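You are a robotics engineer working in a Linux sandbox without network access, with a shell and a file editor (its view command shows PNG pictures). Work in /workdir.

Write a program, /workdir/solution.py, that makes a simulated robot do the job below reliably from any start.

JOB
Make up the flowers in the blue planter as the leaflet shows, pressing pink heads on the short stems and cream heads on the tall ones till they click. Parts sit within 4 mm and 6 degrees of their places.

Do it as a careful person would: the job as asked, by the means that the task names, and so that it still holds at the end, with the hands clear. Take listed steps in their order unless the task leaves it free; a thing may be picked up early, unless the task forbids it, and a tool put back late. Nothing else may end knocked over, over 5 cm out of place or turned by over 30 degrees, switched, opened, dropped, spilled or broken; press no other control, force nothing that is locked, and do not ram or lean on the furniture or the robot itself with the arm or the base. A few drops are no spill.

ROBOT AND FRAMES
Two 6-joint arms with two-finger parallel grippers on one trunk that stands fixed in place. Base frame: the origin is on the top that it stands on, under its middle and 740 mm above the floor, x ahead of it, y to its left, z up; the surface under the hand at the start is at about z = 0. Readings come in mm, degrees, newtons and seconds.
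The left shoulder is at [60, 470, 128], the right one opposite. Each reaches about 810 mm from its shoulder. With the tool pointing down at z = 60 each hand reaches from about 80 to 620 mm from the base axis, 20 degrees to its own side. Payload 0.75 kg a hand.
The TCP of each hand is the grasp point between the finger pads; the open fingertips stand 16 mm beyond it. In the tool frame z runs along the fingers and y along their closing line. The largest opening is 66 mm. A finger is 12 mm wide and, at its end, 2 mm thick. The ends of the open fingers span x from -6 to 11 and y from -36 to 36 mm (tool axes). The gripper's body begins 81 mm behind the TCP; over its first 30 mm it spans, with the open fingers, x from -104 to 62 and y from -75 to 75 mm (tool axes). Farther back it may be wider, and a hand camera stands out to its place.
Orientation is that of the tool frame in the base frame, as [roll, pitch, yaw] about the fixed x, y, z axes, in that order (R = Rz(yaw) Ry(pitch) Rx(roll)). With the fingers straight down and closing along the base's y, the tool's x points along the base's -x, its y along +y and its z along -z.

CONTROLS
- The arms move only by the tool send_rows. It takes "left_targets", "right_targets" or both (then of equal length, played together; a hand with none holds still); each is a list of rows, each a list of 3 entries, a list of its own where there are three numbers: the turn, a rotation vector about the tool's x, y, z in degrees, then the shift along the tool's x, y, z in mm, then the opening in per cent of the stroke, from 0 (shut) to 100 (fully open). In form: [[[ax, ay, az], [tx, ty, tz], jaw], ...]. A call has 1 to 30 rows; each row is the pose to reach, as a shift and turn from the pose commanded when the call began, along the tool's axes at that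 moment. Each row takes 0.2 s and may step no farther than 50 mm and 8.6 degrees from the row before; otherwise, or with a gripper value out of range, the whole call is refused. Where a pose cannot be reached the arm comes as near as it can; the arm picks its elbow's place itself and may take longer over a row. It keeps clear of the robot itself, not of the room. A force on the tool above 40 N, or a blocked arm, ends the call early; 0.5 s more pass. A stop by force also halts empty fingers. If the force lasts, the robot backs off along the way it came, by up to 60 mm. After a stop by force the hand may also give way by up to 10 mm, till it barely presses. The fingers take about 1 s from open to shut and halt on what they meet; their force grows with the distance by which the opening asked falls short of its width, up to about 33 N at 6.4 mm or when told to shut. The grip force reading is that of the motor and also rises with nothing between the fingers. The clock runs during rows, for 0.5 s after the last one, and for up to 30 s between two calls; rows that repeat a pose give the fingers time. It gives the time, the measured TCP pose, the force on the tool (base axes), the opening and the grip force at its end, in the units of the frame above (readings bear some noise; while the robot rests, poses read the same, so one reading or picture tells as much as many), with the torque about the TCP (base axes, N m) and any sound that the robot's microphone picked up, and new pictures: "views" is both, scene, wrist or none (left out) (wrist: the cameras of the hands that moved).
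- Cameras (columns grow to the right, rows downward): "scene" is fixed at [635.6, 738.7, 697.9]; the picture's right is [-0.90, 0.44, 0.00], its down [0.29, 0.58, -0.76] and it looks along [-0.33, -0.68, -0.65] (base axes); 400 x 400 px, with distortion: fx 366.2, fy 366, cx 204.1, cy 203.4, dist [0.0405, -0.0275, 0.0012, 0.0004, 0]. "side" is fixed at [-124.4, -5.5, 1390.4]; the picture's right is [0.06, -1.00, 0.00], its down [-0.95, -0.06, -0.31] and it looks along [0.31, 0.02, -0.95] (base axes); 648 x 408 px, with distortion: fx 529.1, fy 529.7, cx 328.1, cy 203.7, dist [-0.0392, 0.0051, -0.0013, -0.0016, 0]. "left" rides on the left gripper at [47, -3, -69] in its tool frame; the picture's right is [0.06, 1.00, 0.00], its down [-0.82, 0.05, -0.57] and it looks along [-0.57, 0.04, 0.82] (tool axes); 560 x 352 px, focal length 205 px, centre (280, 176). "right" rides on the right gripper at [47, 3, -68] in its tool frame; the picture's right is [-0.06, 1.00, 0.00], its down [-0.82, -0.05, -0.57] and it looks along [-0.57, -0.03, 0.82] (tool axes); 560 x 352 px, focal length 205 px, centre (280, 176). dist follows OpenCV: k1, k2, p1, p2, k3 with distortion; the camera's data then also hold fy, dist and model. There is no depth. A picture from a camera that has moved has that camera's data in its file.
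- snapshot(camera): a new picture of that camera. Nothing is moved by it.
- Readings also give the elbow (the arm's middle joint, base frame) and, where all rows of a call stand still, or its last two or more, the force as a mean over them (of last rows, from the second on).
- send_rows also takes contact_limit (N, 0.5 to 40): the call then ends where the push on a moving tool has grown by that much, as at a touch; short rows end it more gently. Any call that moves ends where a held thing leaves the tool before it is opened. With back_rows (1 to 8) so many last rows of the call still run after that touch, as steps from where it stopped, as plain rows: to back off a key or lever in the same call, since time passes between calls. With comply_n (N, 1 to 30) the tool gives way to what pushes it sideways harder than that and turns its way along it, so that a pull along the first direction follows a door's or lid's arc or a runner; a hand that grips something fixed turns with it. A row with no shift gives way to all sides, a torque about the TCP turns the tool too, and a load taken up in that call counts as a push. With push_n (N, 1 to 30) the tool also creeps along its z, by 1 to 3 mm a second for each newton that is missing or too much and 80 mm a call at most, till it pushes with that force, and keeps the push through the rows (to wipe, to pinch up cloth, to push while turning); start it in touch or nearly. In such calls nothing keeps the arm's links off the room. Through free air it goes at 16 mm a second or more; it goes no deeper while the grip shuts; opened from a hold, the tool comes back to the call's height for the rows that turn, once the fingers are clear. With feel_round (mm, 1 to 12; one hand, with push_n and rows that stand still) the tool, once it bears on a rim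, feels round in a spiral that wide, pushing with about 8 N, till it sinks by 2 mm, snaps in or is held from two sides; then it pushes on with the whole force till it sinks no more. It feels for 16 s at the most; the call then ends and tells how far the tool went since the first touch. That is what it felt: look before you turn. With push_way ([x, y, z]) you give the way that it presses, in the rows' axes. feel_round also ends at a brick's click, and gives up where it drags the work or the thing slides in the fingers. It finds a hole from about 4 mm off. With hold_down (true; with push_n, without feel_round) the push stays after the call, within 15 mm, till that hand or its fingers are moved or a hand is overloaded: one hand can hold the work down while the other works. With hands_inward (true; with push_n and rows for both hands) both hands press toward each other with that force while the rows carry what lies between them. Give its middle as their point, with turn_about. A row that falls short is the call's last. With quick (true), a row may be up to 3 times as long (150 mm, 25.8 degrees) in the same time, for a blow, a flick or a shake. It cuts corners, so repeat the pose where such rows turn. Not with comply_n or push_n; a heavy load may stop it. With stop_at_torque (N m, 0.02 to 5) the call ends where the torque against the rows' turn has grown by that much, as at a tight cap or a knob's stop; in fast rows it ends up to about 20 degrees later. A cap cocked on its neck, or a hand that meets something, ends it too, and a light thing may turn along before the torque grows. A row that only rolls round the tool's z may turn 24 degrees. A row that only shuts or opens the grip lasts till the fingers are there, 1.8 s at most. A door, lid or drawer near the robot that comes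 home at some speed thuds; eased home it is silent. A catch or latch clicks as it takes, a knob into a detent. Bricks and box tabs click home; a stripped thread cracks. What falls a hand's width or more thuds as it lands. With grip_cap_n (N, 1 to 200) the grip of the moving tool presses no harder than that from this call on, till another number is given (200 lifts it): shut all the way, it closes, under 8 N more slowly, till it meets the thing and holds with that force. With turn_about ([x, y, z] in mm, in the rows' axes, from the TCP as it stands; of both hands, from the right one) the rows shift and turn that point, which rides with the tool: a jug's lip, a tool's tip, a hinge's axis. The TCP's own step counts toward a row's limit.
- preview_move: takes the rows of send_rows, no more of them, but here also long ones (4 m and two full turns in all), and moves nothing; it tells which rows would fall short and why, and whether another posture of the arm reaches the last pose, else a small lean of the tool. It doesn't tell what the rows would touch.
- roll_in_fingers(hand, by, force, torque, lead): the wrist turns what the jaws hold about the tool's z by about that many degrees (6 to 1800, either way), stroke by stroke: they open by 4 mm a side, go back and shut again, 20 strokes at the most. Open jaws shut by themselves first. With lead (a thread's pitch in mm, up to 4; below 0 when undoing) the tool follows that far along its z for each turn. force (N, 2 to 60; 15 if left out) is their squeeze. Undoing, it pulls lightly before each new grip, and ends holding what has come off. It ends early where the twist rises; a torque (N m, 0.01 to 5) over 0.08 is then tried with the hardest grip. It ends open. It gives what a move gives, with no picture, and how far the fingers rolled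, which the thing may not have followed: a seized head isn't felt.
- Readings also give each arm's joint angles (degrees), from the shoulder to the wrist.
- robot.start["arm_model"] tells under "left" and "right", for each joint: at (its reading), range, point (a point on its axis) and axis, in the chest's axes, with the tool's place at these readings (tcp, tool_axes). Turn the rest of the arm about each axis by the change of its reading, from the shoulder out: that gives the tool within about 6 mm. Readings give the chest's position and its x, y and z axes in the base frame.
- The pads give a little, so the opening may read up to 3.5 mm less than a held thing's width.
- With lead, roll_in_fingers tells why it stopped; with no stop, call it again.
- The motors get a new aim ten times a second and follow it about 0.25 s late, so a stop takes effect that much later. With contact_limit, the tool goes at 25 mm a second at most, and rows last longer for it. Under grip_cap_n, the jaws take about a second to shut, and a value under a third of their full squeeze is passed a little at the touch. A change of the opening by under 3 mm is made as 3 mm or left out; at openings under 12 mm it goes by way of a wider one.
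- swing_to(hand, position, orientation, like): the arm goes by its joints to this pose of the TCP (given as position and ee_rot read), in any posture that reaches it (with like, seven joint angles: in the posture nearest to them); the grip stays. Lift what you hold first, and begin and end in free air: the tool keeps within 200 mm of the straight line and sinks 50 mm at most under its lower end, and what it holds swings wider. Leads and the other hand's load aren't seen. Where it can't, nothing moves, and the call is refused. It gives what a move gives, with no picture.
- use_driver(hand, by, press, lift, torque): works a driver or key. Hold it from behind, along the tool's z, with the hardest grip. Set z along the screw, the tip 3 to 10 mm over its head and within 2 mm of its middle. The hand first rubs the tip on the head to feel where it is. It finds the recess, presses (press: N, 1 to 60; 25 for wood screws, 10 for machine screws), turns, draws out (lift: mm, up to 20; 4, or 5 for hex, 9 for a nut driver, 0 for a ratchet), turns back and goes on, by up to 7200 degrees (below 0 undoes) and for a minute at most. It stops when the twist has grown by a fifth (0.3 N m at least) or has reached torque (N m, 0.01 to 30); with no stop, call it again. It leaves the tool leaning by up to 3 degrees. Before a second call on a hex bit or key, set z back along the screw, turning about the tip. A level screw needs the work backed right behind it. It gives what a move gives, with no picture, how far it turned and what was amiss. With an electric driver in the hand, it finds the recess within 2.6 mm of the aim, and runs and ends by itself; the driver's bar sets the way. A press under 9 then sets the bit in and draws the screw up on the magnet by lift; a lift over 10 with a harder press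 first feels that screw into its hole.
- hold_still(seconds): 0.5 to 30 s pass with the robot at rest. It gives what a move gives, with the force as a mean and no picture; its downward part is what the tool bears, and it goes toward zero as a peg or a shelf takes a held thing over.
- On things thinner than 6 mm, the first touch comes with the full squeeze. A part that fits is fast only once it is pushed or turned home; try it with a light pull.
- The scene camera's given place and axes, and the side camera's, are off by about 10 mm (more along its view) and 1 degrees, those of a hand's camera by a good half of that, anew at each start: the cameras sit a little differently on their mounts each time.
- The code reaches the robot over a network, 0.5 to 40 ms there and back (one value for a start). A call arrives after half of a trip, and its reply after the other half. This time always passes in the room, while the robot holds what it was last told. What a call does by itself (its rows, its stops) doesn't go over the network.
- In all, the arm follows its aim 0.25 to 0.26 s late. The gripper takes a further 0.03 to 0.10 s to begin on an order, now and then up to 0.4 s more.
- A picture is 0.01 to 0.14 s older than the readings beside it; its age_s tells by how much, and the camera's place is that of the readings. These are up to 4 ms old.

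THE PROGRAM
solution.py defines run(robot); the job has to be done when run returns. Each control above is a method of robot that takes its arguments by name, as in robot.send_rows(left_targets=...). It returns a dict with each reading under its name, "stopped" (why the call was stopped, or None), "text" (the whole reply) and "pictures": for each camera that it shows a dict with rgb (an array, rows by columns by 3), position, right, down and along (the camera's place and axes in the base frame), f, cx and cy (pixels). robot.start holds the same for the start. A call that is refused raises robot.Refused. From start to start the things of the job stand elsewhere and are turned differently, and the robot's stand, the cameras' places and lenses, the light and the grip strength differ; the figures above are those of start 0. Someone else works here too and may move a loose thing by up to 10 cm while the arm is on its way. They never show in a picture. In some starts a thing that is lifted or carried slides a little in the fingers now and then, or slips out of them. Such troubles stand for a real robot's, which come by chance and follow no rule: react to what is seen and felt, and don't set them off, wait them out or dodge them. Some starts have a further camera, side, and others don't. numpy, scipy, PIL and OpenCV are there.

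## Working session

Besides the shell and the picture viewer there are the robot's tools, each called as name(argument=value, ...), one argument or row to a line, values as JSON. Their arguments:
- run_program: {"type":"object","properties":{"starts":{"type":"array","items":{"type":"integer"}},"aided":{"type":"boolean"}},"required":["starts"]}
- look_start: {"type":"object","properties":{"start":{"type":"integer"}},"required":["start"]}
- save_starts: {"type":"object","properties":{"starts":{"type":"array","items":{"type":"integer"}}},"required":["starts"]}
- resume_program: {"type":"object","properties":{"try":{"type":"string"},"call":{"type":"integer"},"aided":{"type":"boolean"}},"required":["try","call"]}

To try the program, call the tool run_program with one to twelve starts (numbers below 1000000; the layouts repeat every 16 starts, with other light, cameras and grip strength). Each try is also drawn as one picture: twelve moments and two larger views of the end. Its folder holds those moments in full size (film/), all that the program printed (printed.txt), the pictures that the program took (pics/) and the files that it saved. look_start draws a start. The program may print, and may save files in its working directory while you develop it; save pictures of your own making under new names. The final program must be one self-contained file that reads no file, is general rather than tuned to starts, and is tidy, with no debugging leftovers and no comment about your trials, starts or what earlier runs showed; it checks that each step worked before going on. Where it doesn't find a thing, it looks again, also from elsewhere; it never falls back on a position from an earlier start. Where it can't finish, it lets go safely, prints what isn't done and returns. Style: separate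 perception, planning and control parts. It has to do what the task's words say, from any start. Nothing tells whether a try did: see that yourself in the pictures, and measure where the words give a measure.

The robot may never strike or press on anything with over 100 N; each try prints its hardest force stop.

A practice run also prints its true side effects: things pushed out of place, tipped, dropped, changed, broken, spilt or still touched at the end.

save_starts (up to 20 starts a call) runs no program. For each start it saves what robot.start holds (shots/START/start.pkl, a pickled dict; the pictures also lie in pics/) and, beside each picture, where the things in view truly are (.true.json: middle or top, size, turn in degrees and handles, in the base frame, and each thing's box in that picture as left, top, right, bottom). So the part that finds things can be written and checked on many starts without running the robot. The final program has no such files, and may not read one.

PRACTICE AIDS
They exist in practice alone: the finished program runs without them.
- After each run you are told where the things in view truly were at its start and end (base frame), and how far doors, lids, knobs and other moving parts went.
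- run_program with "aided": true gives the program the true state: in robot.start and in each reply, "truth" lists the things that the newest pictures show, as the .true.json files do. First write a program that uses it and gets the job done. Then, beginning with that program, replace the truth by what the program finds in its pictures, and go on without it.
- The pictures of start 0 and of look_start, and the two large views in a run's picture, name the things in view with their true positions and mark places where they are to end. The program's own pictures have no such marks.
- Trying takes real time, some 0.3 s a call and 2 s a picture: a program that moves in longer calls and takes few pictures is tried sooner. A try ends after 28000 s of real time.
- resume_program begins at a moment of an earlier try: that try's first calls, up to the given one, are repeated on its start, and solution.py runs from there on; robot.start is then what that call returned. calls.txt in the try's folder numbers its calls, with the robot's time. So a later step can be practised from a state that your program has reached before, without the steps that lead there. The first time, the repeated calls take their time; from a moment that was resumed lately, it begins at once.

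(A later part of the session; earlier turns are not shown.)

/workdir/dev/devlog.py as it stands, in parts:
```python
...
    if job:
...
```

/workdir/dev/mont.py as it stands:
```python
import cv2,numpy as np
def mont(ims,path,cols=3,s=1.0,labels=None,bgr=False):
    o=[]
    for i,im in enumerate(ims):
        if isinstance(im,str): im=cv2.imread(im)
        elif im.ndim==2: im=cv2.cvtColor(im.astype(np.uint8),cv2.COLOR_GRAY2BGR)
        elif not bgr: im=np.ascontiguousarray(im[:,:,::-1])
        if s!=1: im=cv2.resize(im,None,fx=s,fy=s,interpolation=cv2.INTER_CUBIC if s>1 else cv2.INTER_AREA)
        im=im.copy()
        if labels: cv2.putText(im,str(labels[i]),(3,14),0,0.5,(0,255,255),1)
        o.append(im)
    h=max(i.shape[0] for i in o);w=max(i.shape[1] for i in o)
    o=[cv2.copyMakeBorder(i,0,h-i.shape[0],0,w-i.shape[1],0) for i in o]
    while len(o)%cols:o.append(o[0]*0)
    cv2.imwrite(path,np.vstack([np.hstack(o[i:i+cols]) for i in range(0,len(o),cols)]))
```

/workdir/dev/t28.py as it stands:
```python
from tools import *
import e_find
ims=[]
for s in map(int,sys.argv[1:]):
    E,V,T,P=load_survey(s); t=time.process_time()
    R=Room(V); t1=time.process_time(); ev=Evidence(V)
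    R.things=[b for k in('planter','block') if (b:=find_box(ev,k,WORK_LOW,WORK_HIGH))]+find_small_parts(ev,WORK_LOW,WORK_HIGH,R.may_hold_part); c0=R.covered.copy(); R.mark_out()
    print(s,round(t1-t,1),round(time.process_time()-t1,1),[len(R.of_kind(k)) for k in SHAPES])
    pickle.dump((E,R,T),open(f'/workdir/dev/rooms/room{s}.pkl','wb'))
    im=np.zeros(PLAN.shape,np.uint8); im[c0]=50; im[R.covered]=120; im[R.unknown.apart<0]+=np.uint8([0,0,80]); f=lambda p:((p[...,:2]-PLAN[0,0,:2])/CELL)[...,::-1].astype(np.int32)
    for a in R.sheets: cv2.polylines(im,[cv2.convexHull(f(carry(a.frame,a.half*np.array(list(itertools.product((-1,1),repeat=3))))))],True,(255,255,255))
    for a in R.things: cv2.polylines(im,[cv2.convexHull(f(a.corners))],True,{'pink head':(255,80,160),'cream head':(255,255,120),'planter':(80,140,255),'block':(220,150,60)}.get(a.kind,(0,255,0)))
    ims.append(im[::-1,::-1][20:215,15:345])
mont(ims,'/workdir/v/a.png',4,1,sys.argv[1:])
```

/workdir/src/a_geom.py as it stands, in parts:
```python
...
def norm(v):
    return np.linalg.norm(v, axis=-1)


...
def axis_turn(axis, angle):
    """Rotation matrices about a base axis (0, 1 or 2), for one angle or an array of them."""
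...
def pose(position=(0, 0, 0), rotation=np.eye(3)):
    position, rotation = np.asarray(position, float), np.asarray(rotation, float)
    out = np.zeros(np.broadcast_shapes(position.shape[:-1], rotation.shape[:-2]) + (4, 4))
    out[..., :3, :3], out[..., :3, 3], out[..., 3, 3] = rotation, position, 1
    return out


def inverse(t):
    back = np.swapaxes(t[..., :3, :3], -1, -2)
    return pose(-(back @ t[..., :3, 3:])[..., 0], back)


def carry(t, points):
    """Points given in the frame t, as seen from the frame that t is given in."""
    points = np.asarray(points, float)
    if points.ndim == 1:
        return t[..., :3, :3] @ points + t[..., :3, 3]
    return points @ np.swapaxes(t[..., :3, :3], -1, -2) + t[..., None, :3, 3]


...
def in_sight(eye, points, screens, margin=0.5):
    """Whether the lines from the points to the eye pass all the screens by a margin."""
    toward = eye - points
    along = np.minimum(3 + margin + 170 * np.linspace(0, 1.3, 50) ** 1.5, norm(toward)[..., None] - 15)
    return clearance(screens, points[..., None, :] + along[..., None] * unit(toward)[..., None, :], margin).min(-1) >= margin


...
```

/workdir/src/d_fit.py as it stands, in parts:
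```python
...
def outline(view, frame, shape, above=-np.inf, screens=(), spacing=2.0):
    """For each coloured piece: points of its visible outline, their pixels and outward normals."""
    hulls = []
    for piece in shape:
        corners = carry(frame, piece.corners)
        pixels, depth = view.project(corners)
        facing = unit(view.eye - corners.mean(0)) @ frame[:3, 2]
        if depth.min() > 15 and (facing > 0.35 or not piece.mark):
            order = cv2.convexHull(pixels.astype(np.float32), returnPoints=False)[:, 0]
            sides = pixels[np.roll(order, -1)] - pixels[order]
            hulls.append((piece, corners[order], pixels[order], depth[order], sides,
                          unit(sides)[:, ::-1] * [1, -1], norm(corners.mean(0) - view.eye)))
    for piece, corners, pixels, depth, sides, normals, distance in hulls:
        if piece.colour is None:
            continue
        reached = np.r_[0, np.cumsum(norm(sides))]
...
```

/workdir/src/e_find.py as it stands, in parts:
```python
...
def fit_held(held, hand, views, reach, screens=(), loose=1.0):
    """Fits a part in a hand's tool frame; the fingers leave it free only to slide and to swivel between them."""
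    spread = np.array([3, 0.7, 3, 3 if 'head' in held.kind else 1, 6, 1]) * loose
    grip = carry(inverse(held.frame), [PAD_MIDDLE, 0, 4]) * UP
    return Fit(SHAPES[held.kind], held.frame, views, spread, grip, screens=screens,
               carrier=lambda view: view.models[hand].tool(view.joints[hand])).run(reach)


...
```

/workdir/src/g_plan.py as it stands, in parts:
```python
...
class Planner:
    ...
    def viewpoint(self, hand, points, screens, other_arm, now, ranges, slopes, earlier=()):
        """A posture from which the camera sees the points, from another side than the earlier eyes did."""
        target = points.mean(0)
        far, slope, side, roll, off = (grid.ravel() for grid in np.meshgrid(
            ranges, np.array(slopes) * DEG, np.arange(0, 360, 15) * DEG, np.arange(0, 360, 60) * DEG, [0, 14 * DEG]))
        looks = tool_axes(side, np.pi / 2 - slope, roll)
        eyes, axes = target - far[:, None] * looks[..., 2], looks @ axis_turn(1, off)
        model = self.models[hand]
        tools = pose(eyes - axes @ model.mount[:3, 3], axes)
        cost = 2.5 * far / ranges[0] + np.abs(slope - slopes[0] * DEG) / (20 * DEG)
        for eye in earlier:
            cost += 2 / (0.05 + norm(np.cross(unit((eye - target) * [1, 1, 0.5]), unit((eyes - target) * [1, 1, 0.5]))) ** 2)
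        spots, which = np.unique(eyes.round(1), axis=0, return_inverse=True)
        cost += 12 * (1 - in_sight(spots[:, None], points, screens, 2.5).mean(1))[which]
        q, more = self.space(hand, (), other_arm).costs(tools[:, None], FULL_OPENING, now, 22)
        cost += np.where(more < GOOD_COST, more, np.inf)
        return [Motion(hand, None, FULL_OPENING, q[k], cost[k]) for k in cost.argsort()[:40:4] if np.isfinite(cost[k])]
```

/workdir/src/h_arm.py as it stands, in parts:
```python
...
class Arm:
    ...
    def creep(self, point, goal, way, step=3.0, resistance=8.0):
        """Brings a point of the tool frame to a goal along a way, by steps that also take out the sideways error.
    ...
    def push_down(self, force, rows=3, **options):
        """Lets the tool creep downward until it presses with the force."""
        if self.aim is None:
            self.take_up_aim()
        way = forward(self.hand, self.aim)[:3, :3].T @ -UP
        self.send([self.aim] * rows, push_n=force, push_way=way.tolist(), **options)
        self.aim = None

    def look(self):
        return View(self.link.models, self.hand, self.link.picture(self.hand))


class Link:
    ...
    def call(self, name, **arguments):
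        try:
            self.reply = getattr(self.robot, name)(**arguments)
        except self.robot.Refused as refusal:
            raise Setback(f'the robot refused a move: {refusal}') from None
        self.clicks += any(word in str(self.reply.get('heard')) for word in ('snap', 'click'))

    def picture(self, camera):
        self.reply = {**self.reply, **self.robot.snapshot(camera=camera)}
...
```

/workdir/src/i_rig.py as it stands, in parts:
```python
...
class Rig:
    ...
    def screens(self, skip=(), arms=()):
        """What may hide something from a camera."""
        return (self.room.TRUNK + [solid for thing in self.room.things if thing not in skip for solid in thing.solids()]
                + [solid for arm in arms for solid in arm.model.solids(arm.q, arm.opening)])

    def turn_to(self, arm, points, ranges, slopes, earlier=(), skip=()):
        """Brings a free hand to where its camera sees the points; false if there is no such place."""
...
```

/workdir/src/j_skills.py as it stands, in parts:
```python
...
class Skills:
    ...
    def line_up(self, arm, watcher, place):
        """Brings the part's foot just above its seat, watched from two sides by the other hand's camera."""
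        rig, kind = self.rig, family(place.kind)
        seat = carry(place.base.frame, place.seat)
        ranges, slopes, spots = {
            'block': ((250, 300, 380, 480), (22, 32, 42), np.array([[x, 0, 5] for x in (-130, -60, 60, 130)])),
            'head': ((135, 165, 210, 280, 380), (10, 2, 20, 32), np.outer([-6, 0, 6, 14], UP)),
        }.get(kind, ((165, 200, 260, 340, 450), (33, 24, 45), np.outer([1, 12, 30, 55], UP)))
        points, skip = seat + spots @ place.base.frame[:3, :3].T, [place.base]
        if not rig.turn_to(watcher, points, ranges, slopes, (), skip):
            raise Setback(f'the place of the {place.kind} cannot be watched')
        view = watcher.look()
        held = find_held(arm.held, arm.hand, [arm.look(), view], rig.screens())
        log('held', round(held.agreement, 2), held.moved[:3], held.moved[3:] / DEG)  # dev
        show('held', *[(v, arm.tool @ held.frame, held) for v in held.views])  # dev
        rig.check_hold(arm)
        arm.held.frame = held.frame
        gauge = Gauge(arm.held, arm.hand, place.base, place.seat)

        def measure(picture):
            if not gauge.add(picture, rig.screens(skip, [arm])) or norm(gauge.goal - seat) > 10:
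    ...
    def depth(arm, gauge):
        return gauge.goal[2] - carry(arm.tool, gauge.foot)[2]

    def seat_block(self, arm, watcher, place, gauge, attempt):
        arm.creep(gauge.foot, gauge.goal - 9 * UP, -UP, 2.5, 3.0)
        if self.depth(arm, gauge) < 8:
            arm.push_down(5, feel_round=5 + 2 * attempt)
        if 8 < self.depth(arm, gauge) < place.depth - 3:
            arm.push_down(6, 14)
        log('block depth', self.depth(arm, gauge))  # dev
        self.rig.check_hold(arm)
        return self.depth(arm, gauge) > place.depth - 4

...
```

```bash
# ======================================================================================

STEPS = (('block', [None]), ('sprig', [0, 2, 4, 6]), ('short stem', [1, 3, 5]), ('pink head', [1, 3, 5]),
         ('tall stem', [7, 8, 9, 10]), ('cream head', [7, 8, 9, 10]))
MOST_SETBACKS = 7


class Job:
    def __init__(self, robot):
        self.rig = Rig(robot)
        self.skills = Skills(self.rig)
        self.done = {}

    def place_of(self, kind, hole):
        """Where a part belongs; None if what it goes into or onto is not there."""
        if kind == 'block':
            planters = self.rig.room.of_kind('planter')
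            return Place(kind, planters[0], 42 * UP, 42 - PLANTER_FLOOR) if planters else None
        if 'head' in kind:
            stem = self.done.get(('short stem' if kind == 'pink head' else 'tall stem', hole))
            return stem and Place(kind, stem, LENGTH[stem.kind] * UP, PEG_LENGTH)
        block = self.done.get(('block', None))
        return block and Place(kind, block, HOLES[hole] + BLOCK_SIZE[2] * UP, BLOCK_SIZE[2])

    def loose(self, kind):
        return [thing for thing in self.rig.room.of_kind(kind) if not thing.fitted]

    def in_the_way(self, place):
        """Loose parts that lie on the planter, or on the block that is to go into it."""
        room = self.rig.room
        boxes = [Solid(box.frame @ pose(LENGTH[box.kind] * UP), [*size[:2] / 2, 14]) for box, size in
                 [(place.base, PLANTER_SIZE - 6)] + [(block, BLOCK_SIZE - 6) for block in self.loose('block')]]
        boxes += [Solid(place.base.frame @ pose(25 * UP), BLOCK_SIZE / 2)]
        return [thing for thing in room.things if thing.kind not in ('planter', 'block')
                and (clearance(boxes, thing.balls()[:, :3], 30) - thing.balls()[:, 3]).min() < 0]

    def choose(self, things, goal):
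        """The thing that gets to the goal best, and how."""
        planner, options = self.rig.planner, []
        picks = {thing: planner.all_picks(thing) for thing in things}
        for plan in (planner.transfer, planner.best_transfer):
            if goal or plan != planner.transfer:
                options += [(thing, plan(thing, goal, picks[thing])) for thing in things if picks[thing]]
            options = [option for option in options if option[1]]
            if any(transfer.cost < GOOD_COST + 3 for _, transfer in options):
                break
        return min(options, key=lambda option: option[1].cost, default=(None, None))

    def advance(self, place):
        """Takes the next step toward filling a place; gives the part once it is fitted."""
        rig, skills = self.rig, self.skills
        arm = rig.holder
        if arm is None:
            blocking = self.in_the_way(place) if place.kind == 'block' else []
            things = blocking or self.loose(place.kind)
            if not things:
                rig.survey()
                raise Setback(f'no loose {place.kind} was in sight')
            thing, transfer = self.choose(things, None if blocking else place.goal())
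            if thing is None:
                raise Setback(f'no way to take a {things[0].kind} was found', things[rig.chance.integers(len(things))].middle)
            log('PICK', thing.kind, thing.middle.round(), transfer.pick.hand, round(transfer.pick.cost, 1), round(transfer.cost, 1), 'handover' * bool(transfer.handover), 'relay' * (not transfer.goal.fitted))  # dev
            return skills.pick(thing, transfer.pick)
        held = arm.held
        holding = Motion(arm.hand, Grip(held.kind, inverse(held.frame)), arm.opening, None, 0.0)
        transfer = rig.planner.best_transfer(held, place.goal() if held.kind == place.kind else None, [holding])
        if transfer is None:
            raise Setback(f'no way to go on with the {held.kind} was found')
        log('HOLD', held.kind, arm.hand, round(transfer.cost, 1), 'handover' * bool(transfer.handover), 'relay' * (not transfer.goal.fitted))  # dev
        if transfer.handover:
            return skills.hand_over(*transfer.handover)
        if not transfer.goal.fitted:
            skills.put_down(transfer.place)
            return None
        skills.fit(place, transfer.place)
        return place.part

    def recover(self, setback):
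        """Gets the hands clear after a setback, and looks again at where it happened."""
        rig = self.rig
        for arm in rig.arms.values():
            if not arm.held and arm.opening < 15:
                arm.grip(25)
        if setback.where is not None:
            rig.look_around(setback.where)

    def fill(self, kind, hole):
        """Fits one part, trying again after setbacks."""
        setbacks, trouble = 0, None
        for _ in range(4 * MOST_SETBACKS):
            try:
                if trouble:
                    setback, trouble = trouble, None
                    self.recover(setback)
                place = self.place_of(kind, hole)
                part = place and self.advance(place)
                if part or not place:
                    return part
            except Setback as setback:
                print(f'{kind}: {setback}')
                log('SETBACK', setback)  # dev
                setbacks, trouble = setbacks + 1, setback
                if setbacks >= MOST_SETBACKS:
                    break
        return None

    def run(self):
        if self.rig.room is None:
            self.rig.first_survey()
        for kind, holes in STEPS:
            for hole in holes:
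                if (kind, hole) not in self.done:
                    log('STEP', kind, hole, job=self)  # dev
                    self.done[kind, hole] = self.fill(kind, hole)
        for arm in self.rig.arms.values():
            self.rig.park(arm)


def run(robot):
    Job(robot).run()
EOF
python - <<'EOF'
s=open('/workdir/src/g_plan.py').read()
s=s.replace("def costs(self, tools, opening, now=None, keep_off=0.0):","def costs(self, tools, opening, now=None, keep_off=0.0, haste=0.4):").replace("travel_cost(q[..., 0, :], now) * 0.4","travel_cost(q[..., 0, :], now) * haste")
s=s.replace("def motions(self, frames, grips, way, opening, now=None):","def motions(self, frames, grips, way, opening, now=None, haste=0.4):").replace("self.costs(stations(tools, way), opening, now)","self.costs(stations(tools, way), opening, now, 0.0, haste)")
s=s.replace("def picks(self, hand, thing, grips, fine=False, now=None):","def picks(self, hand, thing, grips, fine=False, now=None, haste=0.4):").replace("OPENING[family(thing.kind)][fine], now)","OPENING[family(thing.kind)][fine], now, haste)")
s=s.replace("spins_for(thing.kind, 7.5 if fine else 15)","spins_for(thing.kind, 15 if now is None and not fine else 7.5 if now is None else 2)")
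open('/workdir/src/g_plan.py','w').write(s)
EOF
cat > dev/devlog.py <<'EOF'
"""development logging: out.txt, overlay pictures, checkpoints"""
import pickle,time,os,sys
import numpy as np
S=dict(f=None,calls=0,clock=0,n=0,stop=None,show=True,robot=None)
class Stop(BaseException): pass
def fmt(a):
    if isinstance(a,np.ndarray): return np.array2string(a,precision=1 if np.abs(a).max(initial=0)>1.01 else 2,suppress_small=True,max_line_width=200,separator=' ')
    if isinstance(a,(float,np.floating)): return f'{a:.2f}'.rstrip('0').rstrip('.')
    if isinstance(a,(list,tuple)): return '['+' '.join(map(fmt,a))+']'
    return str(a)
def log(*a,job=None):
    if S['f'] is None: return
    print(S['calls'],*map(fmt,a),*([f"t={S['clock']:.0f} cpu={time.process_time():.0f}"] if job else []),file=S['f'],flush=True)
    if job:
        r=job.rig.link.robot; job.rig.link.robot=None; rep=job.rig.link.reply; job.rig.link.reply={k:v for k,v in rep.items() if k!='pictures'}
        pickle.dump(job,open(f"job{S['calls']}.pkl",'wb')); job.rig.link.robot=r; job.rig.link.reply=rep
        if S['stop'] and S['stop'](a): raise Stop()
def show(tag,*items):
    if S['f'] is None or not S['show']: return
    import cv2
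    from d_fit import outline,find_edges,carry
    from mont import mont
    ims=[]
    for v,frame,fit in items:
        o=list(outline(v,frame,fit.shape,fit.above,fit.screens))
        c=np.vstack([px for _,_,px,_ in o]) if o else np.array([[0,0],[559,351]])
        m=(c.min(0)+c.max(0))/2; r=max(np.ptp(c,axis=0).max()/2+12,35)
        lo=np.clip(m-r,0,[550,342]).astype(int); hi=np.clip(m+r,lo+8,[560,352]).astype(int); zoom=330/max(hi-lo)
        im=cv2.resize(np.clip(v.rgb[lo[1]:hi[1],lo[0]:hi[0]]*(170/v.model.table_colour),0,255).astype(np.uint8),None,fx=zoom,fy=zoom,interpolation=cv2.INTER_CUBIC)
        for piece,P,px,n in o:
            mm,w=find_edges(v,piece.colour,px,n,1.5)
            for p,ww in zip(px,w): cv2.circle(im,tuple(((p-lo+.5)*zoom).astype(int)),1,(255,255,0) if ww>.5 else (255,0,0),-1)
        im=cv2.copyMakeBorder(im,0,max(0,330-im.shape[0]),0,max(0,330-im.shape[1]),0)[:330,:330].copy()
        cv2.putText(im,f"{S['calls']} {tag} {v.hand[0]} {fit.agreement:.2f}",(3,14),0,.5,(0,255,255)); ims.append(im)
    S['n']+=1
    cv2.imwrite(f"s_{S['calls']:04d}_{S['n']:03d}_{tag}.jpg",np.hstack(ims)[...,::-1])
SKIP=('stops so far','stopped in','left_','right_','chest','text','truth','pictures','clock','arm_model')
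class Rec:
    def __init__(s,robot,calls=0):
        s.r=robot; s.start=robot.start; s.Refused=robot.Refused; S['f']=open('out.txt','w'); S['calls']=calls; s.g=open('log.pkl','wb'); s.keep('start',{},robot.start)
    def keep(s,name,k,r):
        import cv2
        d=dict(r); d['pictures']={h:dict(p,rgb=cv2.imencode('.png',p['rgb'])[1]) for h,p in (r.get('pictures') or {}).items() if h in('left','right')}
        pickle.dump((S['calls'],name,k,d),s.g); s.g.flush()
    def __getattr__(s,name):
        def f(**k):
            r=getattr(s.r,name)(**k); S['calls']+=1; S['clock']=r.get('clock',S['clock']); s.keep(name,k,r)
            ex={k:v for k,v in r.items() if not k.startswith(SKIP) and 'allow' not in k and v}
            if ex: log('   !',name,ex)
            return r
        return f
def main(robot,resume=None,stop=None,patch=None):
    import k_job,traceback
    S['stop']=stop
    if resume:
        job=pickle.load(open(f'/workdir/runs/{resume[0]}/job{resume[1]}.pkl','rb')); job.rig.link.robot=Rec(robot,resume[1]); job.rig.link.reply={**job.rig.link.reply,**robot.start}
    else: job=k_job.Job(Rec(robot))
    if patch: patch(job)
    try: job.run(); log('END',job=job)
    except Stop: pass
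    except Exception: log('CRASH',traceback.format_exc()); raise
EOF
cat > solution.py <<'EOF'
import os,sys; os.environ['OMP_NUM_THREADS']='1'; sys.path[:0]=['/workdir/src','/workdir/dev']
import devlog
def run(robot): devlog.main(robot,stop=lambda a:a[1]=='sprig' and a[2]==4)
EOF
cd dev && python -c "
from tools import *
for k in ('block','sprig','short stem','tall stem','pink head'): print(k,len(grips_for(k)),len(grips_for(k,True)))
print(sorted({(round(carry(g.tool,[3,0,4])[2]),round(np.degrees(np.arccos(-g.tool[2,2])))) for g in grips_for('sprig') if g.hold_cost==0}))
"; head -5 ../runs/025_start0/calls.txt
```

```text
block 6 8
sprig 61 289
short stem 72 108
tall stem 63 94
pink head 52 76
[(20, 55), (20, 70), (20, 85), (20, 100), (20, 115), (20, 130), (20, 145), (20, 160), (52, 55), (52, 70), (52, 85), (52, 100), (52, 115), (52, 130), (52, 145), (52, 160)]
1 3.4 s send_rows
2 4.1 s swing_to
3 7.5 s send_rows
4 8.2 s swing_to
5 9.2 s send_rows
```

```bash
cd /workdir
git init -q 2>/dev/null; printf 'runs\nshots\npics\nv\n*.pkl\n__pycache__\n' > .gitignore; git add -A >/dev/null; git -c user.name=a -c user.email=a@b commit -qm "full pipeline draft"
```

```text
bash: git: command not found
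bash: git: command not found
```

run_program(
  starts=[0],
  aided=true,
)

```text
start 0: the program crashed; ended at 3 s after 2 calls; force stops 0; side effects: none; picture: runs/026_start0/film.png
truly, at the start (base frame, mm): blue stoneware planter middle [212.0, 35.0, 22.0], turned -92.0 degrees; drilled oak block middle [437.0, 46.0, 25.0], turned -91.0 degrees; leaf sprig middle [250.0, -300.0, 26.0], turned 5.0 degrees; leaf sprig middle [344.0, -43.0, 26.0], turned 87.0 degrees; leaf sprig middle [541.0, -31.0, 26.0], turned -13.0 degrees; leaf sprig middle [550.0, -167.0, 26.0], turned -177.0 degrees; short flower stem middle [393.0, -172.0, 73.0], turned -86.0 degrees; short flower stem middle [398.0, -237.0, 73.0], turned -86.0 degrees; short flower stem middle [403.0, -303.0, 73.0], turned -86.0 degrees; tall flower stem middle [448.0, -137.0, 97.0], turned -86.0 degrees; tall flower stem middle [453.0, -203.0, 97.0], turned -86.0 degrees; tall flower stem middle [458.0, -268.0, 97.0], turned -86.0 degrees; tall flower stem middle [463.0, -333.0, 97.0], turned -86.0 degrees; pink flower head middle [171.0, 300.0, 20.0], turned 136.0 degrees; pink flower head middle [366.0, 465.0, 30.0], turned 89.0 degrees; pink flower head middle [433.0, 474.0, 30.0], turned 81.0 degrees
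truly, at the end (base frame, mm): blue stoneware planter middle [212.0, 35.0, 22.0], turned -92.0 degrees; drilled oak block middle [437.0, 46.0, 25.0], turned -91.0 degrees; leaf sprig middle [250.0, -300.0, 26.0], turned 5.0 degrees; leaf sprig middle [344.0, -43.0, 26.0], turned 87.0 degrees; leaf sprig middle [541.0, -31.0, 26.0], turned -13.0 degrees; leaf sprig middle [550.0, -167.0, 26.0], turned -177.0 degrees; short flower stem middle [393.0, -172.0, 73.0], turned -86.0 degrees; short flower stem middle [398.0, -237.0, 73.0], turned -86.0 degrees; short flower stem middle [403.0, -303.0, 73.0], turned -86.0 degrees; tall flower stem middle [448.0, -137.0, 97.0], turned -86.0 degrees; tall flower stem middle [453.0, -203.0, 97.0], turned -86.0 degrees; tall flower stem middle [458.0, -268.0, 97.0], turned -86.0 degrees; tall flower stem middle [463.0, -333.0, 97.0], turned -86.0 degrees; pink flower head middle [171.0, 300.0, 20.0], turned 136.0 degrees; pink flower head middle [366.0, 465.0, 30.0], turned 89.0 degrees; pink flower head middle [433.0, 474.0, 30.0], turned 81.0 degrees
Traceback (most recent call last):
  File "solution.py", line 3, in run
    def run(robot): devlog.main(robot,stop=lambda a:a[1]=='sprig' and a[2]==4)
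                    ~~~~~~~~~~~^^^^^^^^^^^^^^^^^^^^^^^^^^^^^^^^^^^^^^^^^^^^^^^
  File "/workdir/dev/devlog.py", line 59, in main
    try: job.run(); log('END',job=job)
         ~~~~~~~^^
  File "/workdir/src/k_job.py", line 112, in run
    self.rig.first_survey()
    ~~~~~~~~~~~~~~~~~~~~~^^
  File "/workdir/src/i_rig.py", line 102, in first_survey
    self.expect(arm, arm.travel([arm.q + RAISE]), 'while rising')
                     ~~~~~~~~~~^^^^^^^^^^^^^^^^^
  File "/workdir/src/h_arm.py", line 121, in travel
    return self.follow(path)
           ~~~~~~~~~~~^^^^^^
  File "/workdir/src/h_arm.py", line 105, in follow
    done = self.send(self.aims_for(path), **options)
  File "/workdir/src/h_arm.py", line 96, in send
    if reply['stopped'] or any('out of reach' in key for key in reply):
       ~~~~~^^^^^^^^^^^
TypeError: 'NoneType' object is not subscriptable
```

```bash
cd /workdir && python - <<'EOF'
s=open('src/h_arm.py').read()
s=s.replace("""for word in ('snap', 'click'))
""","""for word in ('snap', 'click'))
        return self.reply
""")
open('src/h_arm.py','w').write(s)
EOF
mkdir -p bak && cp -r src bak/src_$(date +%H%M)
```

```text
(no output)
```

run_program(
  starts=[0],
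  aided=true,
)

```text
start 0: the program ran to its end; ended at 400 s after 208 calls; force stops 0; side effects: none; picture: runs/027_start0/film.png
truly, at the start (base frame, mm): blue stoneware planter middle [212.0, 35.0, 22.0], turned -92.0 degrees; drilled oak block middle [437.0, 46.0, 25.0], turned -91.0 degrees; leaf sprig middle [250.0, -300.0, 26.0], turned 5.0 degrees; leaf sprig middle [344.0, -43.0, 26.0], turned 87.0 degrees; leaf sprig middle [541.0, -31.0, 26.0], turned -13.0 degrees; leaf sprig middle [550.0, -167.0, 26.0], turned -177.0 degrees; short flower stem middle [393.0, -172.0, 73.0], turned -86.0 degrees; short flower stem middle [398.0, -237.0, 73.0], turned -86.0 degrees; short flower stem middle [403.0, -303.0, 73.0], turned -86.0 degrees; tall flower stem middle [448.0, -137.0, 97.0], turned -86.0 degrees; tall flower stem middle [453.0, -203.0, 97.0], turned -86.0 degrees; tall flower stem middle [458.0, -268.0, 97.0], turned -86.0 degrees; tall flower stem middle [463.0, -333.0, 97.0], turned -86.0 degrees; pink flower head middle [171.0, 300.0, 20.0], turned 136.0 degrees; pink flower head middle [366.0, 465.0, 30.0], turned 89.0 degrees; pink flower head middle [433.0, 474.0, 30.0], turned 81.0 degrees
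truly, at the end (base frame, mm): blue stoneware planter middle [211.0, 40.0, 22.0], turned -92.0 degrees; drilled oak block middle [211.0, 41.0, 33.0], turned -92.0 degrees; leaf sprig middle [199.0, 146.0, 69.0], turned -160.0 degrees; leaf sprig middle [197.0, 76.0, 69.0], turned 2.0 degrees; leaf sprig middle [541.0, -31.0, 26.0], turned -13.0 degrees; leaf sprig middle [550.0, -167.0, 26.0], turned -177.0 degrees; short flower stem middle [393.0, -172.0, 73.0], turned -86.0 degrees; short flower stem middle [398.0, -237.0, 73.0], turned -86.0 degrees; short flower stem middle [403.0, -303.0, 73.0], turned -86.0 degrees; tall flower stem middle [448.0, -137.0, 97.0], turned -86.0 degrees; tall flower stem middle [453.0, -203.0, 97.0], turned -86.0 degrees; tall flower stem middle [458.0, -268.0, 97.0], turned -86.0 degrees; tall flower stem middle [463.0, -333.0, 97.0], turned -86.0 degrees; pink flower head middle [171.0, 300.0, 20.0], turned 136.0 degrees; pink flower head middle [366.0, 465.0, 30.0], turned 89.0 degrees; pink flower head middle [433.0, 474.0, 30.0], turned 81.0 degrees
sprig: the sprig is not where it was
```

```bash
cd /workdir; cut -c1-200 runs/027_start0/out.txt | head -120
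```

```text
78 table at 4.16
78 STEP block None t=123 cpu=32
78 PICK block [440.  41.  26.] left 0.9 2.3  
78 move left [[-43 34 62 -10 76 -128]]
79    off [ 0.25 -0.22  0.27 -0.29 -0.02  0.23]
80 confirm block 0.94 181 [ 0.01  0.05 -0.35] [-0.3  -0.24  0.04]
83 confirm block 0.93 378 [ 0.07 -0.16 -0.43] [-0.31  0.06  0.01]
85 confirm block 0.84 190 [-0.06 -0.23 -0.13] [-0.11 -0.07  0.03]
85       creep [ 1.2 -3.1 -7.9] [ 0.2 -1.   2.2]
86       creep [ 1.2 -2.4 -3.3] [-1.6  1.5  1.3]
87       creep [ 1.8 -1.7  1.4] [-4.1  4.3  0.2]
88 closed 57.9 33.4 [-6.2  0.  53.5] [ 0.25 -0.   -0.97]
89 HOLD block left 2  
89 move left [[-44 29 61 -10 84 -129] [-67 12 94 -7 62 -151]]
90    off [ 0.    0.05  0.37  0.24 -0.22  0.14]
90 move right [[38 -5 140 103 46 -75]]
91    off [ 0.2  -0.39  0.2   0.16 -0.53 -0.35]
91 viewpoint right 3.7 [  -1. -232.   94.]
93 held 0.83 [-0.02 -0.27  0.16] [ 0.33  0.25 -0.11]
93 gauge 0.95 85 1 16
93    goal [214.   33.5  40.9] change [-0.9 -0.3 -1.2] sd [1.1 2.9 1.6] tilt [-0.48 -0.24]
95 move right [[46 -19 131 50 48 -91] [117 13 128 -76 69 -105]]
97    off [-0.   -0.19  0.08  0.34  0.21  0.11]
97 viewpoint right 6.9 [-200. -117.   94.]
98 gauge 0.67 45 1 9
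98    goal [214.   34.2  40. ] change [ 0.01  0.64 -0.91] sd [1.2 2.  1.3] tilt [ 3.2 -1.3]
99       creep [  0.3  -2.8 -11.6] [ 2.8 -6.2 -4.4]
100       creep [ -0.1  -1.8 -12.3] [ 2.4 -3.7 -4.2]
101       creep [ -0.   -0.5 -12.7] [ 1.9 -3.  -3.7]
102       creep [  0.2   1.  -13. ] [ 1.6 -3.1 -3.1]
103       creep [  0.3   0.7 -11.6] [ 1.4 -2.3 -2.1]
104       creep [ -0.    1.3 -11.2] [ 1.2 -2.4 -3.1]
105       creep [-0.   0.6 -9. ] [ 1.1 -3.1 -2.5]
106       creep [-0.   0.5 -7.4] [ 1.4 -4.1 -2.8]
107       creep [-0.3  0.4 -6.2] [ 0.4 -1.7 -1.5]
108       creep [-0.5  0.4 -4.7] [ 0.1 -2.2 -1.4]
109    ! send_rows {'the left tool went since the first touch': [-1.1, 4.8, -1.4]}
109 block depth 33.49
113 fitted block 0.84 70 [-1.2  3.   1.2] [ 0.03 -0.23 -0.41]
113 STEP sprig 0 t=216 cpu=33
113 PICK sprig [ 249. -303.   27.] right 0 1.5  
113 move left [[15 -30 100 0 90 0]]
114    off [ 0.06 -0.18  0.14  0.05 -0.27  0.15]
114 move right [[49 -14 135 9 81 -111] [7 -7 136 43 70 -114] [-2 -7 140 47 69 -114]]
116    off [ 0.3  -0.12 -0.01 -0.25 -0.48  0.15]
117 confirm sprig 1 52 [ 3.  -0.3 -0.8] [ 0.03 -0.65 -0.  ]
120 confirm sprig 1 108 [ 3.7 -0.4 -0.9] [ 0.3  1.1 -0. ]
122 confirm sprig 1 16 [1.3 0.5 0.7] [-0.5 -2.2  0. ]
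122       creep [-2.2  7.1 -4.9] [ 0.9 -0.9  2.7]
123       creep [-1.7  4.4 -3.8] [ 0.  -0.6  1.5]
124       creep [-1.5  2.1 -1.9] [ 0.3 -0.7  2.1]
125       creep [-0.43 -0.66  0.06] [ 1.2 -0.8  2.5]
126 closed 3.8 32.7 [-36.3   0.   35.9] [ 0.79 -0.   -0.61]
127 HOLD sprig right 1.4  
127 move right [[35 0 87 55 75 9] [62 43 52 54 69 96]]
129    off [ 0.14 -0.46  0.3  -0.47 -0.52 -0.03]
129 move left [[-20 -3 136 -67 66 8]]
130    off [ 0.52 -0.6   0.13  0.54  0.24  0.06]
130 viewpoint left 3.5 [ 36. 137.  91.]
132 held 0.48 [-1.3 -0.3 -0.9] [0.3 1.4 0.4]
132 gauge 0.78 14 0.98 189
132    goal [201.1 141.9  54.1] change [-1.6  2.5 -4. ] sd [0.8 2.6 1.4] tilt [-0.4  -0.42]
134 move left [[-31 -19 146 -45 70 -3] [-104 -12 119 45 79 -99] [-98 -8 125 48 68 -102]]
135    off [-0.07 -0.44  0.22 -0.32 -0.39 -0.2 ]
135 viewpoint left 8.7 [-135.   36.   91.]
136 gauge 0.92 54 0.96 167
136    goal [201.4 144.2  54.6] change [0.3 2.4 0.5] sd [0.66 0.42 0.64] tilt [-0.14  0.84]
137       creep [  0.6   0.3 -14.3] [-2.7 -5.3  0.2]
138       creep [ -0.8  -1.  -14.6] [-0.9 -1.4  0.6]
139       creep [ -1.3  -1.7 -14.1] [1.5 0.9 0.6]
140       creep [ -1.2  -1.6 -11.6] [0.5 1.2 1.5]
141       creep [-0.4 -0.2 -5.7] [0.6 1.6 2.6]
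142       creep [-0.1  0.4 -4.2] [1.1 2.3 1.6]
143       creep [-0.1  0.3 -3.9] [-0.6 -1.1  1.3]
144       creep [-0.3 -0.7 -2.1] [0.8 0.  1.6]
145       creep [-0.26 -0.26  0.26] [1.2 0.5 1.9]
145       creep [  0.    0.  -19.7] [1.2 0.5 1.9]
146       creep [  0.2   0.5 -14.4] [ 0.4 -0.6  1. ]
147       creep [  0.2   0.3 -10.4] [0.6 0.8 1.9]
148       creep [ 0.6  0.6 -4.7] [-0.6 -0.1  1.1]
149       creep [ 0.22 -0.18 -0.68] [0.4 1.3 1.9]
150       creep [0.7 0.1 1.9] [-0.4 -1.5  1.3]
150 rod depth 26.89
153 fitted sprig 1 14 [ 0.11  0.43 -0.01] [-0.16  0.04 -0.  ]
153 STEP sprig 2 t=283 cpu=42
153 PICK sprig [346. -46.  27.] left 1.2 2.7  
153 move right [[53 26 70 53 71 78] [-15 -30 100 0 90 0]]
154    off [-0.28 -0.16  0.31  0.26  0.15 -0.17]
154 move left [[-83 -4 102 37 81 -98] [-44 49 49 -40 86 -32]]
155    off [ 0.09 -0.34  0.54  0.24  0.03  0.11]
156 confirm sprig 0 0 [0. 0. 0.] [0. 0. 0.]
156 SETBACK the sprig is not where it was
156 move left [[-43 39 54 -40 91 -32] [15 -30 100 0 90 0]]
157    off [-0.1   0.19 -0.4   0.07  0.02  0.09]
158 move right [[40 -9 115 35 47 77]]
159    off [ 0.06 -0.45  0.04 -0.45 -0.09  0.14]
159 viewpoint right 3.6 [ -68. -118.  236.]
160 move right [[88 3 108 -46 60 161]]
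161    off [-0.07 -0.26  0.14  0.51 -0.1   0.04]
161 viewpoint right 6.8 [-207.   -1.  174.]
162 move right [[38 25 61 27 90 128]]
163    off [-0.03 -0.63  0.85 -0.28 -0.3  -0.  ]
163 viewpoint right 8.8 [ 59. -37. 261.]
164 move right [[81 40 42 -35 104 -128]]
166    off [-0.03  0.22 -0.85  0.15  0.6  -0.06]
166 viewpoint right 13.4 [-90.  89. 240.]
167 move right [[-15 -30 100 0 90 0]]
169    off [ 0.1  -0.03  0.26  0.1  -0.12  0.  ]
169 move left [[-32 20 90 -54 65 -133]]
170    off [ 0.13 -0.27  0.25  0.27 -0.25  0.1 ]
170 viewpoint left 13.5 [ 91. 158. 201.]
171 move left [[-33 4 135 -107 39 15]]
172    off [-0.07  0.22 -0.1   0.06 -0.12 -0.11]
172 viewpoint left 18.8 [-61. 230. 126.]
173 move left [[15 -30 100 0 90 0]]
174    off [-0.05 -0.2   0.09  0.05  0.4  -0.14]
174 found [[planter [214.  39.  22.] [-0.  0.  1.]] [tall stem [ 453. -207.   96.] [ 0.02 -0.03  1.  ]] [sprig [543. -38.  27.] [-0.33 -0.94 -0.13]] [short stem [ 397. -241.   71.] [-0.   -0.01  1.  ]
174 PICK sprig [346. -62.  26.] left 1.2 2.6  
174 move left [[-45 39 54 -40 87 -36] [-45 49 50 -40 83 -36]]
175    off [ 0.02 -0.28  0.08  0.05  0.06 -0.19]
```

```bash
cd /workdir; cat > dev/sh.py <<'EOF'
import sys,glob,cv2,numpy as np
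from mont import mont
run=sys.argv[1]; lo,hi=int(sys.argv[2]),int(sys.argv[3]); tags=sys.argv[4].split(',') if len(sys.argv)>4 and sys.argv[4]!='all' else None
ims=[]
for f in sorted(glob.glob(f'/workdir/runs/{run}/s_*.jpg')):
    p=f.split('/')[-1][:-4].split('_')
    if lo<=int(p[1])<=hi and (not tags or p[3] in tags):
        im=cv2.imread(f); ims+=[im[:,k:k+330] for k in range(0,im.shape[1],330)]
sc=float(sys.argv[5]) if len(sys.argv)>5 else .75
mont(ims,'/workdir/v/a.png',min(len(ims),int(1500/(330*sc))),sc,bgr=True); print(len(ims))
EOF
cd dev; python sh.py 027_start0 90 200 held,gauge,fitted,confirm .6; sed -n 121,150p ../runs/027_start0/out.txt | cut -c1-150
```

```text
29
176 confirm sprig 1 104 [ 2.6 -0.6 -1.1] [-1.1 -1.7 -0. ]
179 confirm sprig 1 239 [1.01 0.16 0.3 ] [ 0.15  0.06 -0.  ]
181 confirm sprig 1 136 [ 1.6 -0.3 -0.3] [-0.19 -0.1  -0.  ]
181       creep [-2.8 -4.6 -4.8] [-3.8  5.   0.3]
182       creep [-1.1 -2.4 -2.6] [-4.7  6.2  0. ]
183       creep [ 0.02 -0.63  0.41] [-5.2  6.1  1. ]
184 closed 3.9 32.4 [52.2  0.  22.2] [-0.94 -0.   -0.34]
185 HOLD sprig left 1.5  
185 move left [[-46 28 82 -60 110 121] [-46 30 85 -58 107 126]]
187    off [ 0.11 -0.33 -0.03  0.43 -0.21 -0.05]
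187 move right [[58 11 106 62 40 -21]]
188    off [-0.12 -0.57  0.18 -0.34  0.12  0.16]
188 viewpoint right 3.9 [   0. -140.   93.]
190 held 0.51 [-1.6  0.2 -0.3] [-0.06  0.15 -0.04]
190 gauge 0.97 59 1 125
190    goal [198.9  73.9  56.4] change [-1.  -0.9 -1.7] sd [0.3 2.7 1.5] tilt [-0.92 -0.23]
192 move right [[44 12 98 63 82 78] [48 23 102 79 61 113]]
193    off [ 0.06 -0.24  0.15 -0.06 -0.37 -0.49]
193 viewpoint right 10.6 [ 97. -98.  91.]
194 gauge 0.95 52 0.99 193
194    goal [199.2  74.5  55.1] change [ 0.3  0.6 -1.2] sd [0.66 0.79 0.84] tilt [ 0.23 -0.11]
195       creep [ -0.3   0.1 -14.3] [ 0.1 -0.5  1.7]
196       creep [ -0.9   0.4 -12.3] [ 0.5 -1.2  2. ]
197       creep [ -0.7  -0.  -10.5] [-0.1 -1.2  1.5]
198       creep [-0.6 -0.1 -7.6] [ 0.2 -0.6  2.1]
199       creep [-0.6 -0.1 -4.6] [ 0.3 -0.3  1. ]
200       creep [-0.3 -0.2 -2.8] [-0.1 -0.1  1.1]
201       creep [-0.28  0.01  0.28] [ 0.8 -0.5  1.6]
201       creep [  0.    0.  -19.7] [ 0.8 -0.5  1.6]
202       creep [ -0.2  -0.5 -15.4] [ 0.4 -1.3  1.8]
```

View /workdir/v/a.png

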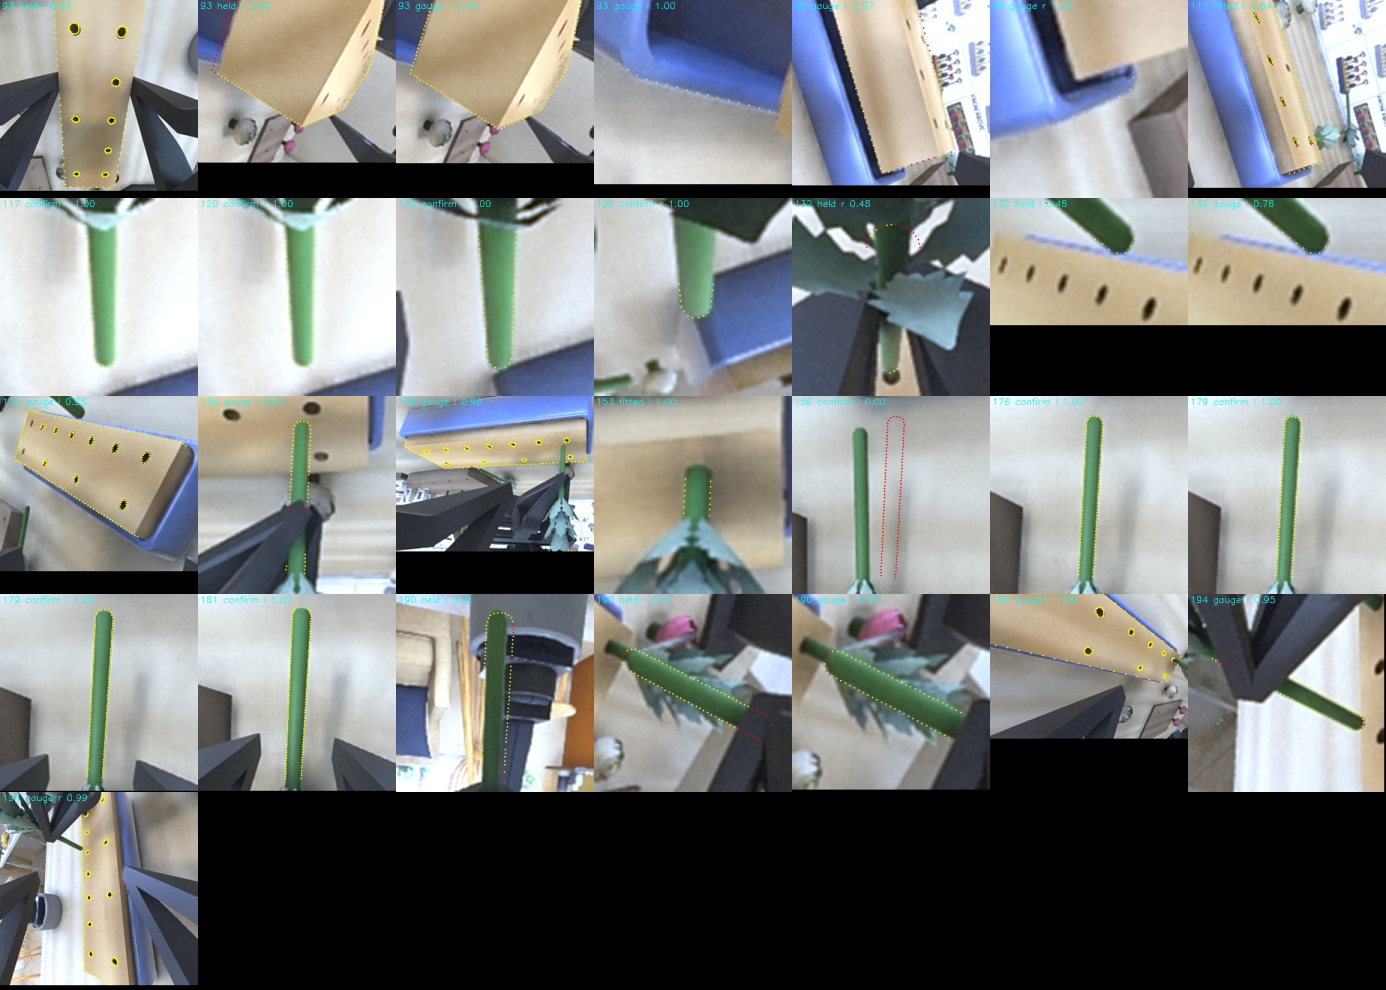

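```bash
cd /workdir && python - <<'EOF'
def sub(f,*pairs):
    s=open(f).read()
    for a,b in zip(pairs[::2],pairs[1::2]):
        assert a in s,(f,a[:60]); s=s.replace(a,b)
    open(f,'w').write(s)
open('dev/ed.py','w').write('''def sub(f,*pairs):
    f='/workdir/src/'+f; s=open(f).read()
    for a,b in zip(pairs[::2],pairs[1::2]):
        assert a in s,(f,a[:70]); s=s.replace(a,b)
    open(f,'w').write(s)
def cut(f,a,b,new=''):
    f='/workdir/src/'+f; s=open(f).read(); i=s.index(a); j=s.index(b,i) if b else len(s)
    open(f,'w').write(s[:i]+new+s[j:])
''')
sub('src/d_fit.py','''        if depth.min() > 15 and (facing''','''        if piece.colour is None and depth.min() <= 15 < depth.max():
            return
        if depth.min() > 15 and (facing''')
sub('src/e_find.py',"np.array([3, 0.7, 3, 3 if 'head' in held.kind else 1, 6, 1]) * loose","np.array([3, 1, 3, 3, 6, 2]) * loose")
sub('src/g_plan.py',"[0, 14 * DEG]))","[13 * DEG, 28 * DEG]))",
'''        cost += 12 * (1 - in_sight(spots[:, None], points, screens, 2.5).mean(1))[which]
''','''        x, y, z = np.moveaxis((points - eyes[:, None]) @ axes, -1, 0)
        down, aside = np.arctan2(-x, z) / DEG, np.abs(y) / np.hypot(x, z)
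        past_fingers = (down > 0) & (down < 60) & (aside < np.where(down < 23, 0.9, 0.25))
        cost += 12 * (1 - (in_sight(spots[:, None], points, screens, 2.5)[which] & past_fingers).mean(1))
''')
sub('src/j_skills.py','''        if not rig.turn_to(watcher, points, ranges, slopes, (), skip):
''','''        end_on = [carry(place.base.frame, 300 * EX)] if kind == 'block' else []
        if not rig.turn_to(watcher, np.vstack([points, carry(arm.tool, arm.held.at(5))]), ranges, slopes, end_on, skip):
''',"[arm.look(), view], rig.screens())","[arm.look(), view], rig.screens((), [arm]))",
'''        arm.creep(gauge.foot, gauge.goal - 9 * UP, -UP, 2.5, 3.0)
        if self.depth(arm, gauge) < 8:
            arm.push_down(5, feel_round=5 + 2 * attempt)
        if 8 < self.depth(arm, gauge) < place.depth - 3:
            arm.push_down(6, 14)
''','''        if not arm.creep(gauge.foot, gauge.goal - 9 * UP, -UP, 2.5, 8.0) and self.depth(arm, gauge) < 6:
            log('feeling at', self.depth(arm, gauge))  # dev
            arm.push_down(5, feel_round=4 + attempt)
        if self.depth(arm, gauge) > 6:
            foot = carry(arm.tool, gauge.foot)
            arm.creep(gauge.foot, foot - (place.depth + 3 - self.depth(arm, gauge)) * UP, -UP, 4.0, 8.0)
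''')
sub('dev/devlog.py',"    try: job.run(); log('END',job=job)\n","    try: job.run(); log('END',job=job); final(job)\n","def main(",'''def final(job):
    from a_geom import inverse,carry,pose,axis_turn,DEG,norm
    from b_parts import HOLES
    r=job.rig.link.robot.snapshot(camera='scene'); T=r.get('truth')
    if not T: return
    T=T['things'] if isinstance(T,dict) else T
    pl=[a for a in T if 'planter' in a['name']]
    if not pl: return
    F=inverse(pose(pl[0]['centre'],axis_turn(2,pl[0]['yaw']*DEG))); H=np.vstack([HOLES,-HOLES]); bad=[]
    for a in T:
        n=a['name']; p=carry(F,np.array(a['centre'],float))
        if 'planter' in n: continue
        z={'block':11,'sprig':47,'short':53,'tall':76.5,'pink':130,'cream':177}[next(k for k in('block','sprig','short','tall','pink','cream',' ') if k in n)] if any(k in n for k in('block','sprig','short','tall','pink','cream')) else None
        if z is None: continue
        e=norm(p[:2]) if 'block' in n else norm(H[:,:2]-p[:2]).min()
        bad.append(f"{n.split()[0] if 'flower' in n else n.split()[-1]}:{e:.0f},{p[2]-z:.0f},{a['tilt']:.0f}"+'!!'*bool(e>3.5 or abs(p[2]-z)>2 or a['tilt']>5))
    log('TRUTH',' '.join(bad))
def main(''')
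EOF
cat > solution.py <<'EOF'
import os,sys; os.environ['OMP_NUM_THREADS']='1'; sys.path[:0]=['/workdir/src','/workdir/dev']
import devlog
def run(robot): devlog.main(robot)
EOF
cat > dev/sm.sh <<'EOF'
#!/bin/bash
# summary of runs: sm.sh 028
for d in /workdir/runs/$1_start*; do echo "== $(basename $d) $(tail -1 $d/calls.txt 2>/dev/null)"; grep -E "SETBACK|CRASH|Error|missed|feeling|TRUTH|END|handover$|handover |relay|! .*(stopped|reach)" $d/out.txt | grep -v "^[0-9]* handover [0-9]\|PICK" | cut -c1-${2:-170}; done
EOF
chmod +x dev/sm.sh
```

```text
(no output)
```

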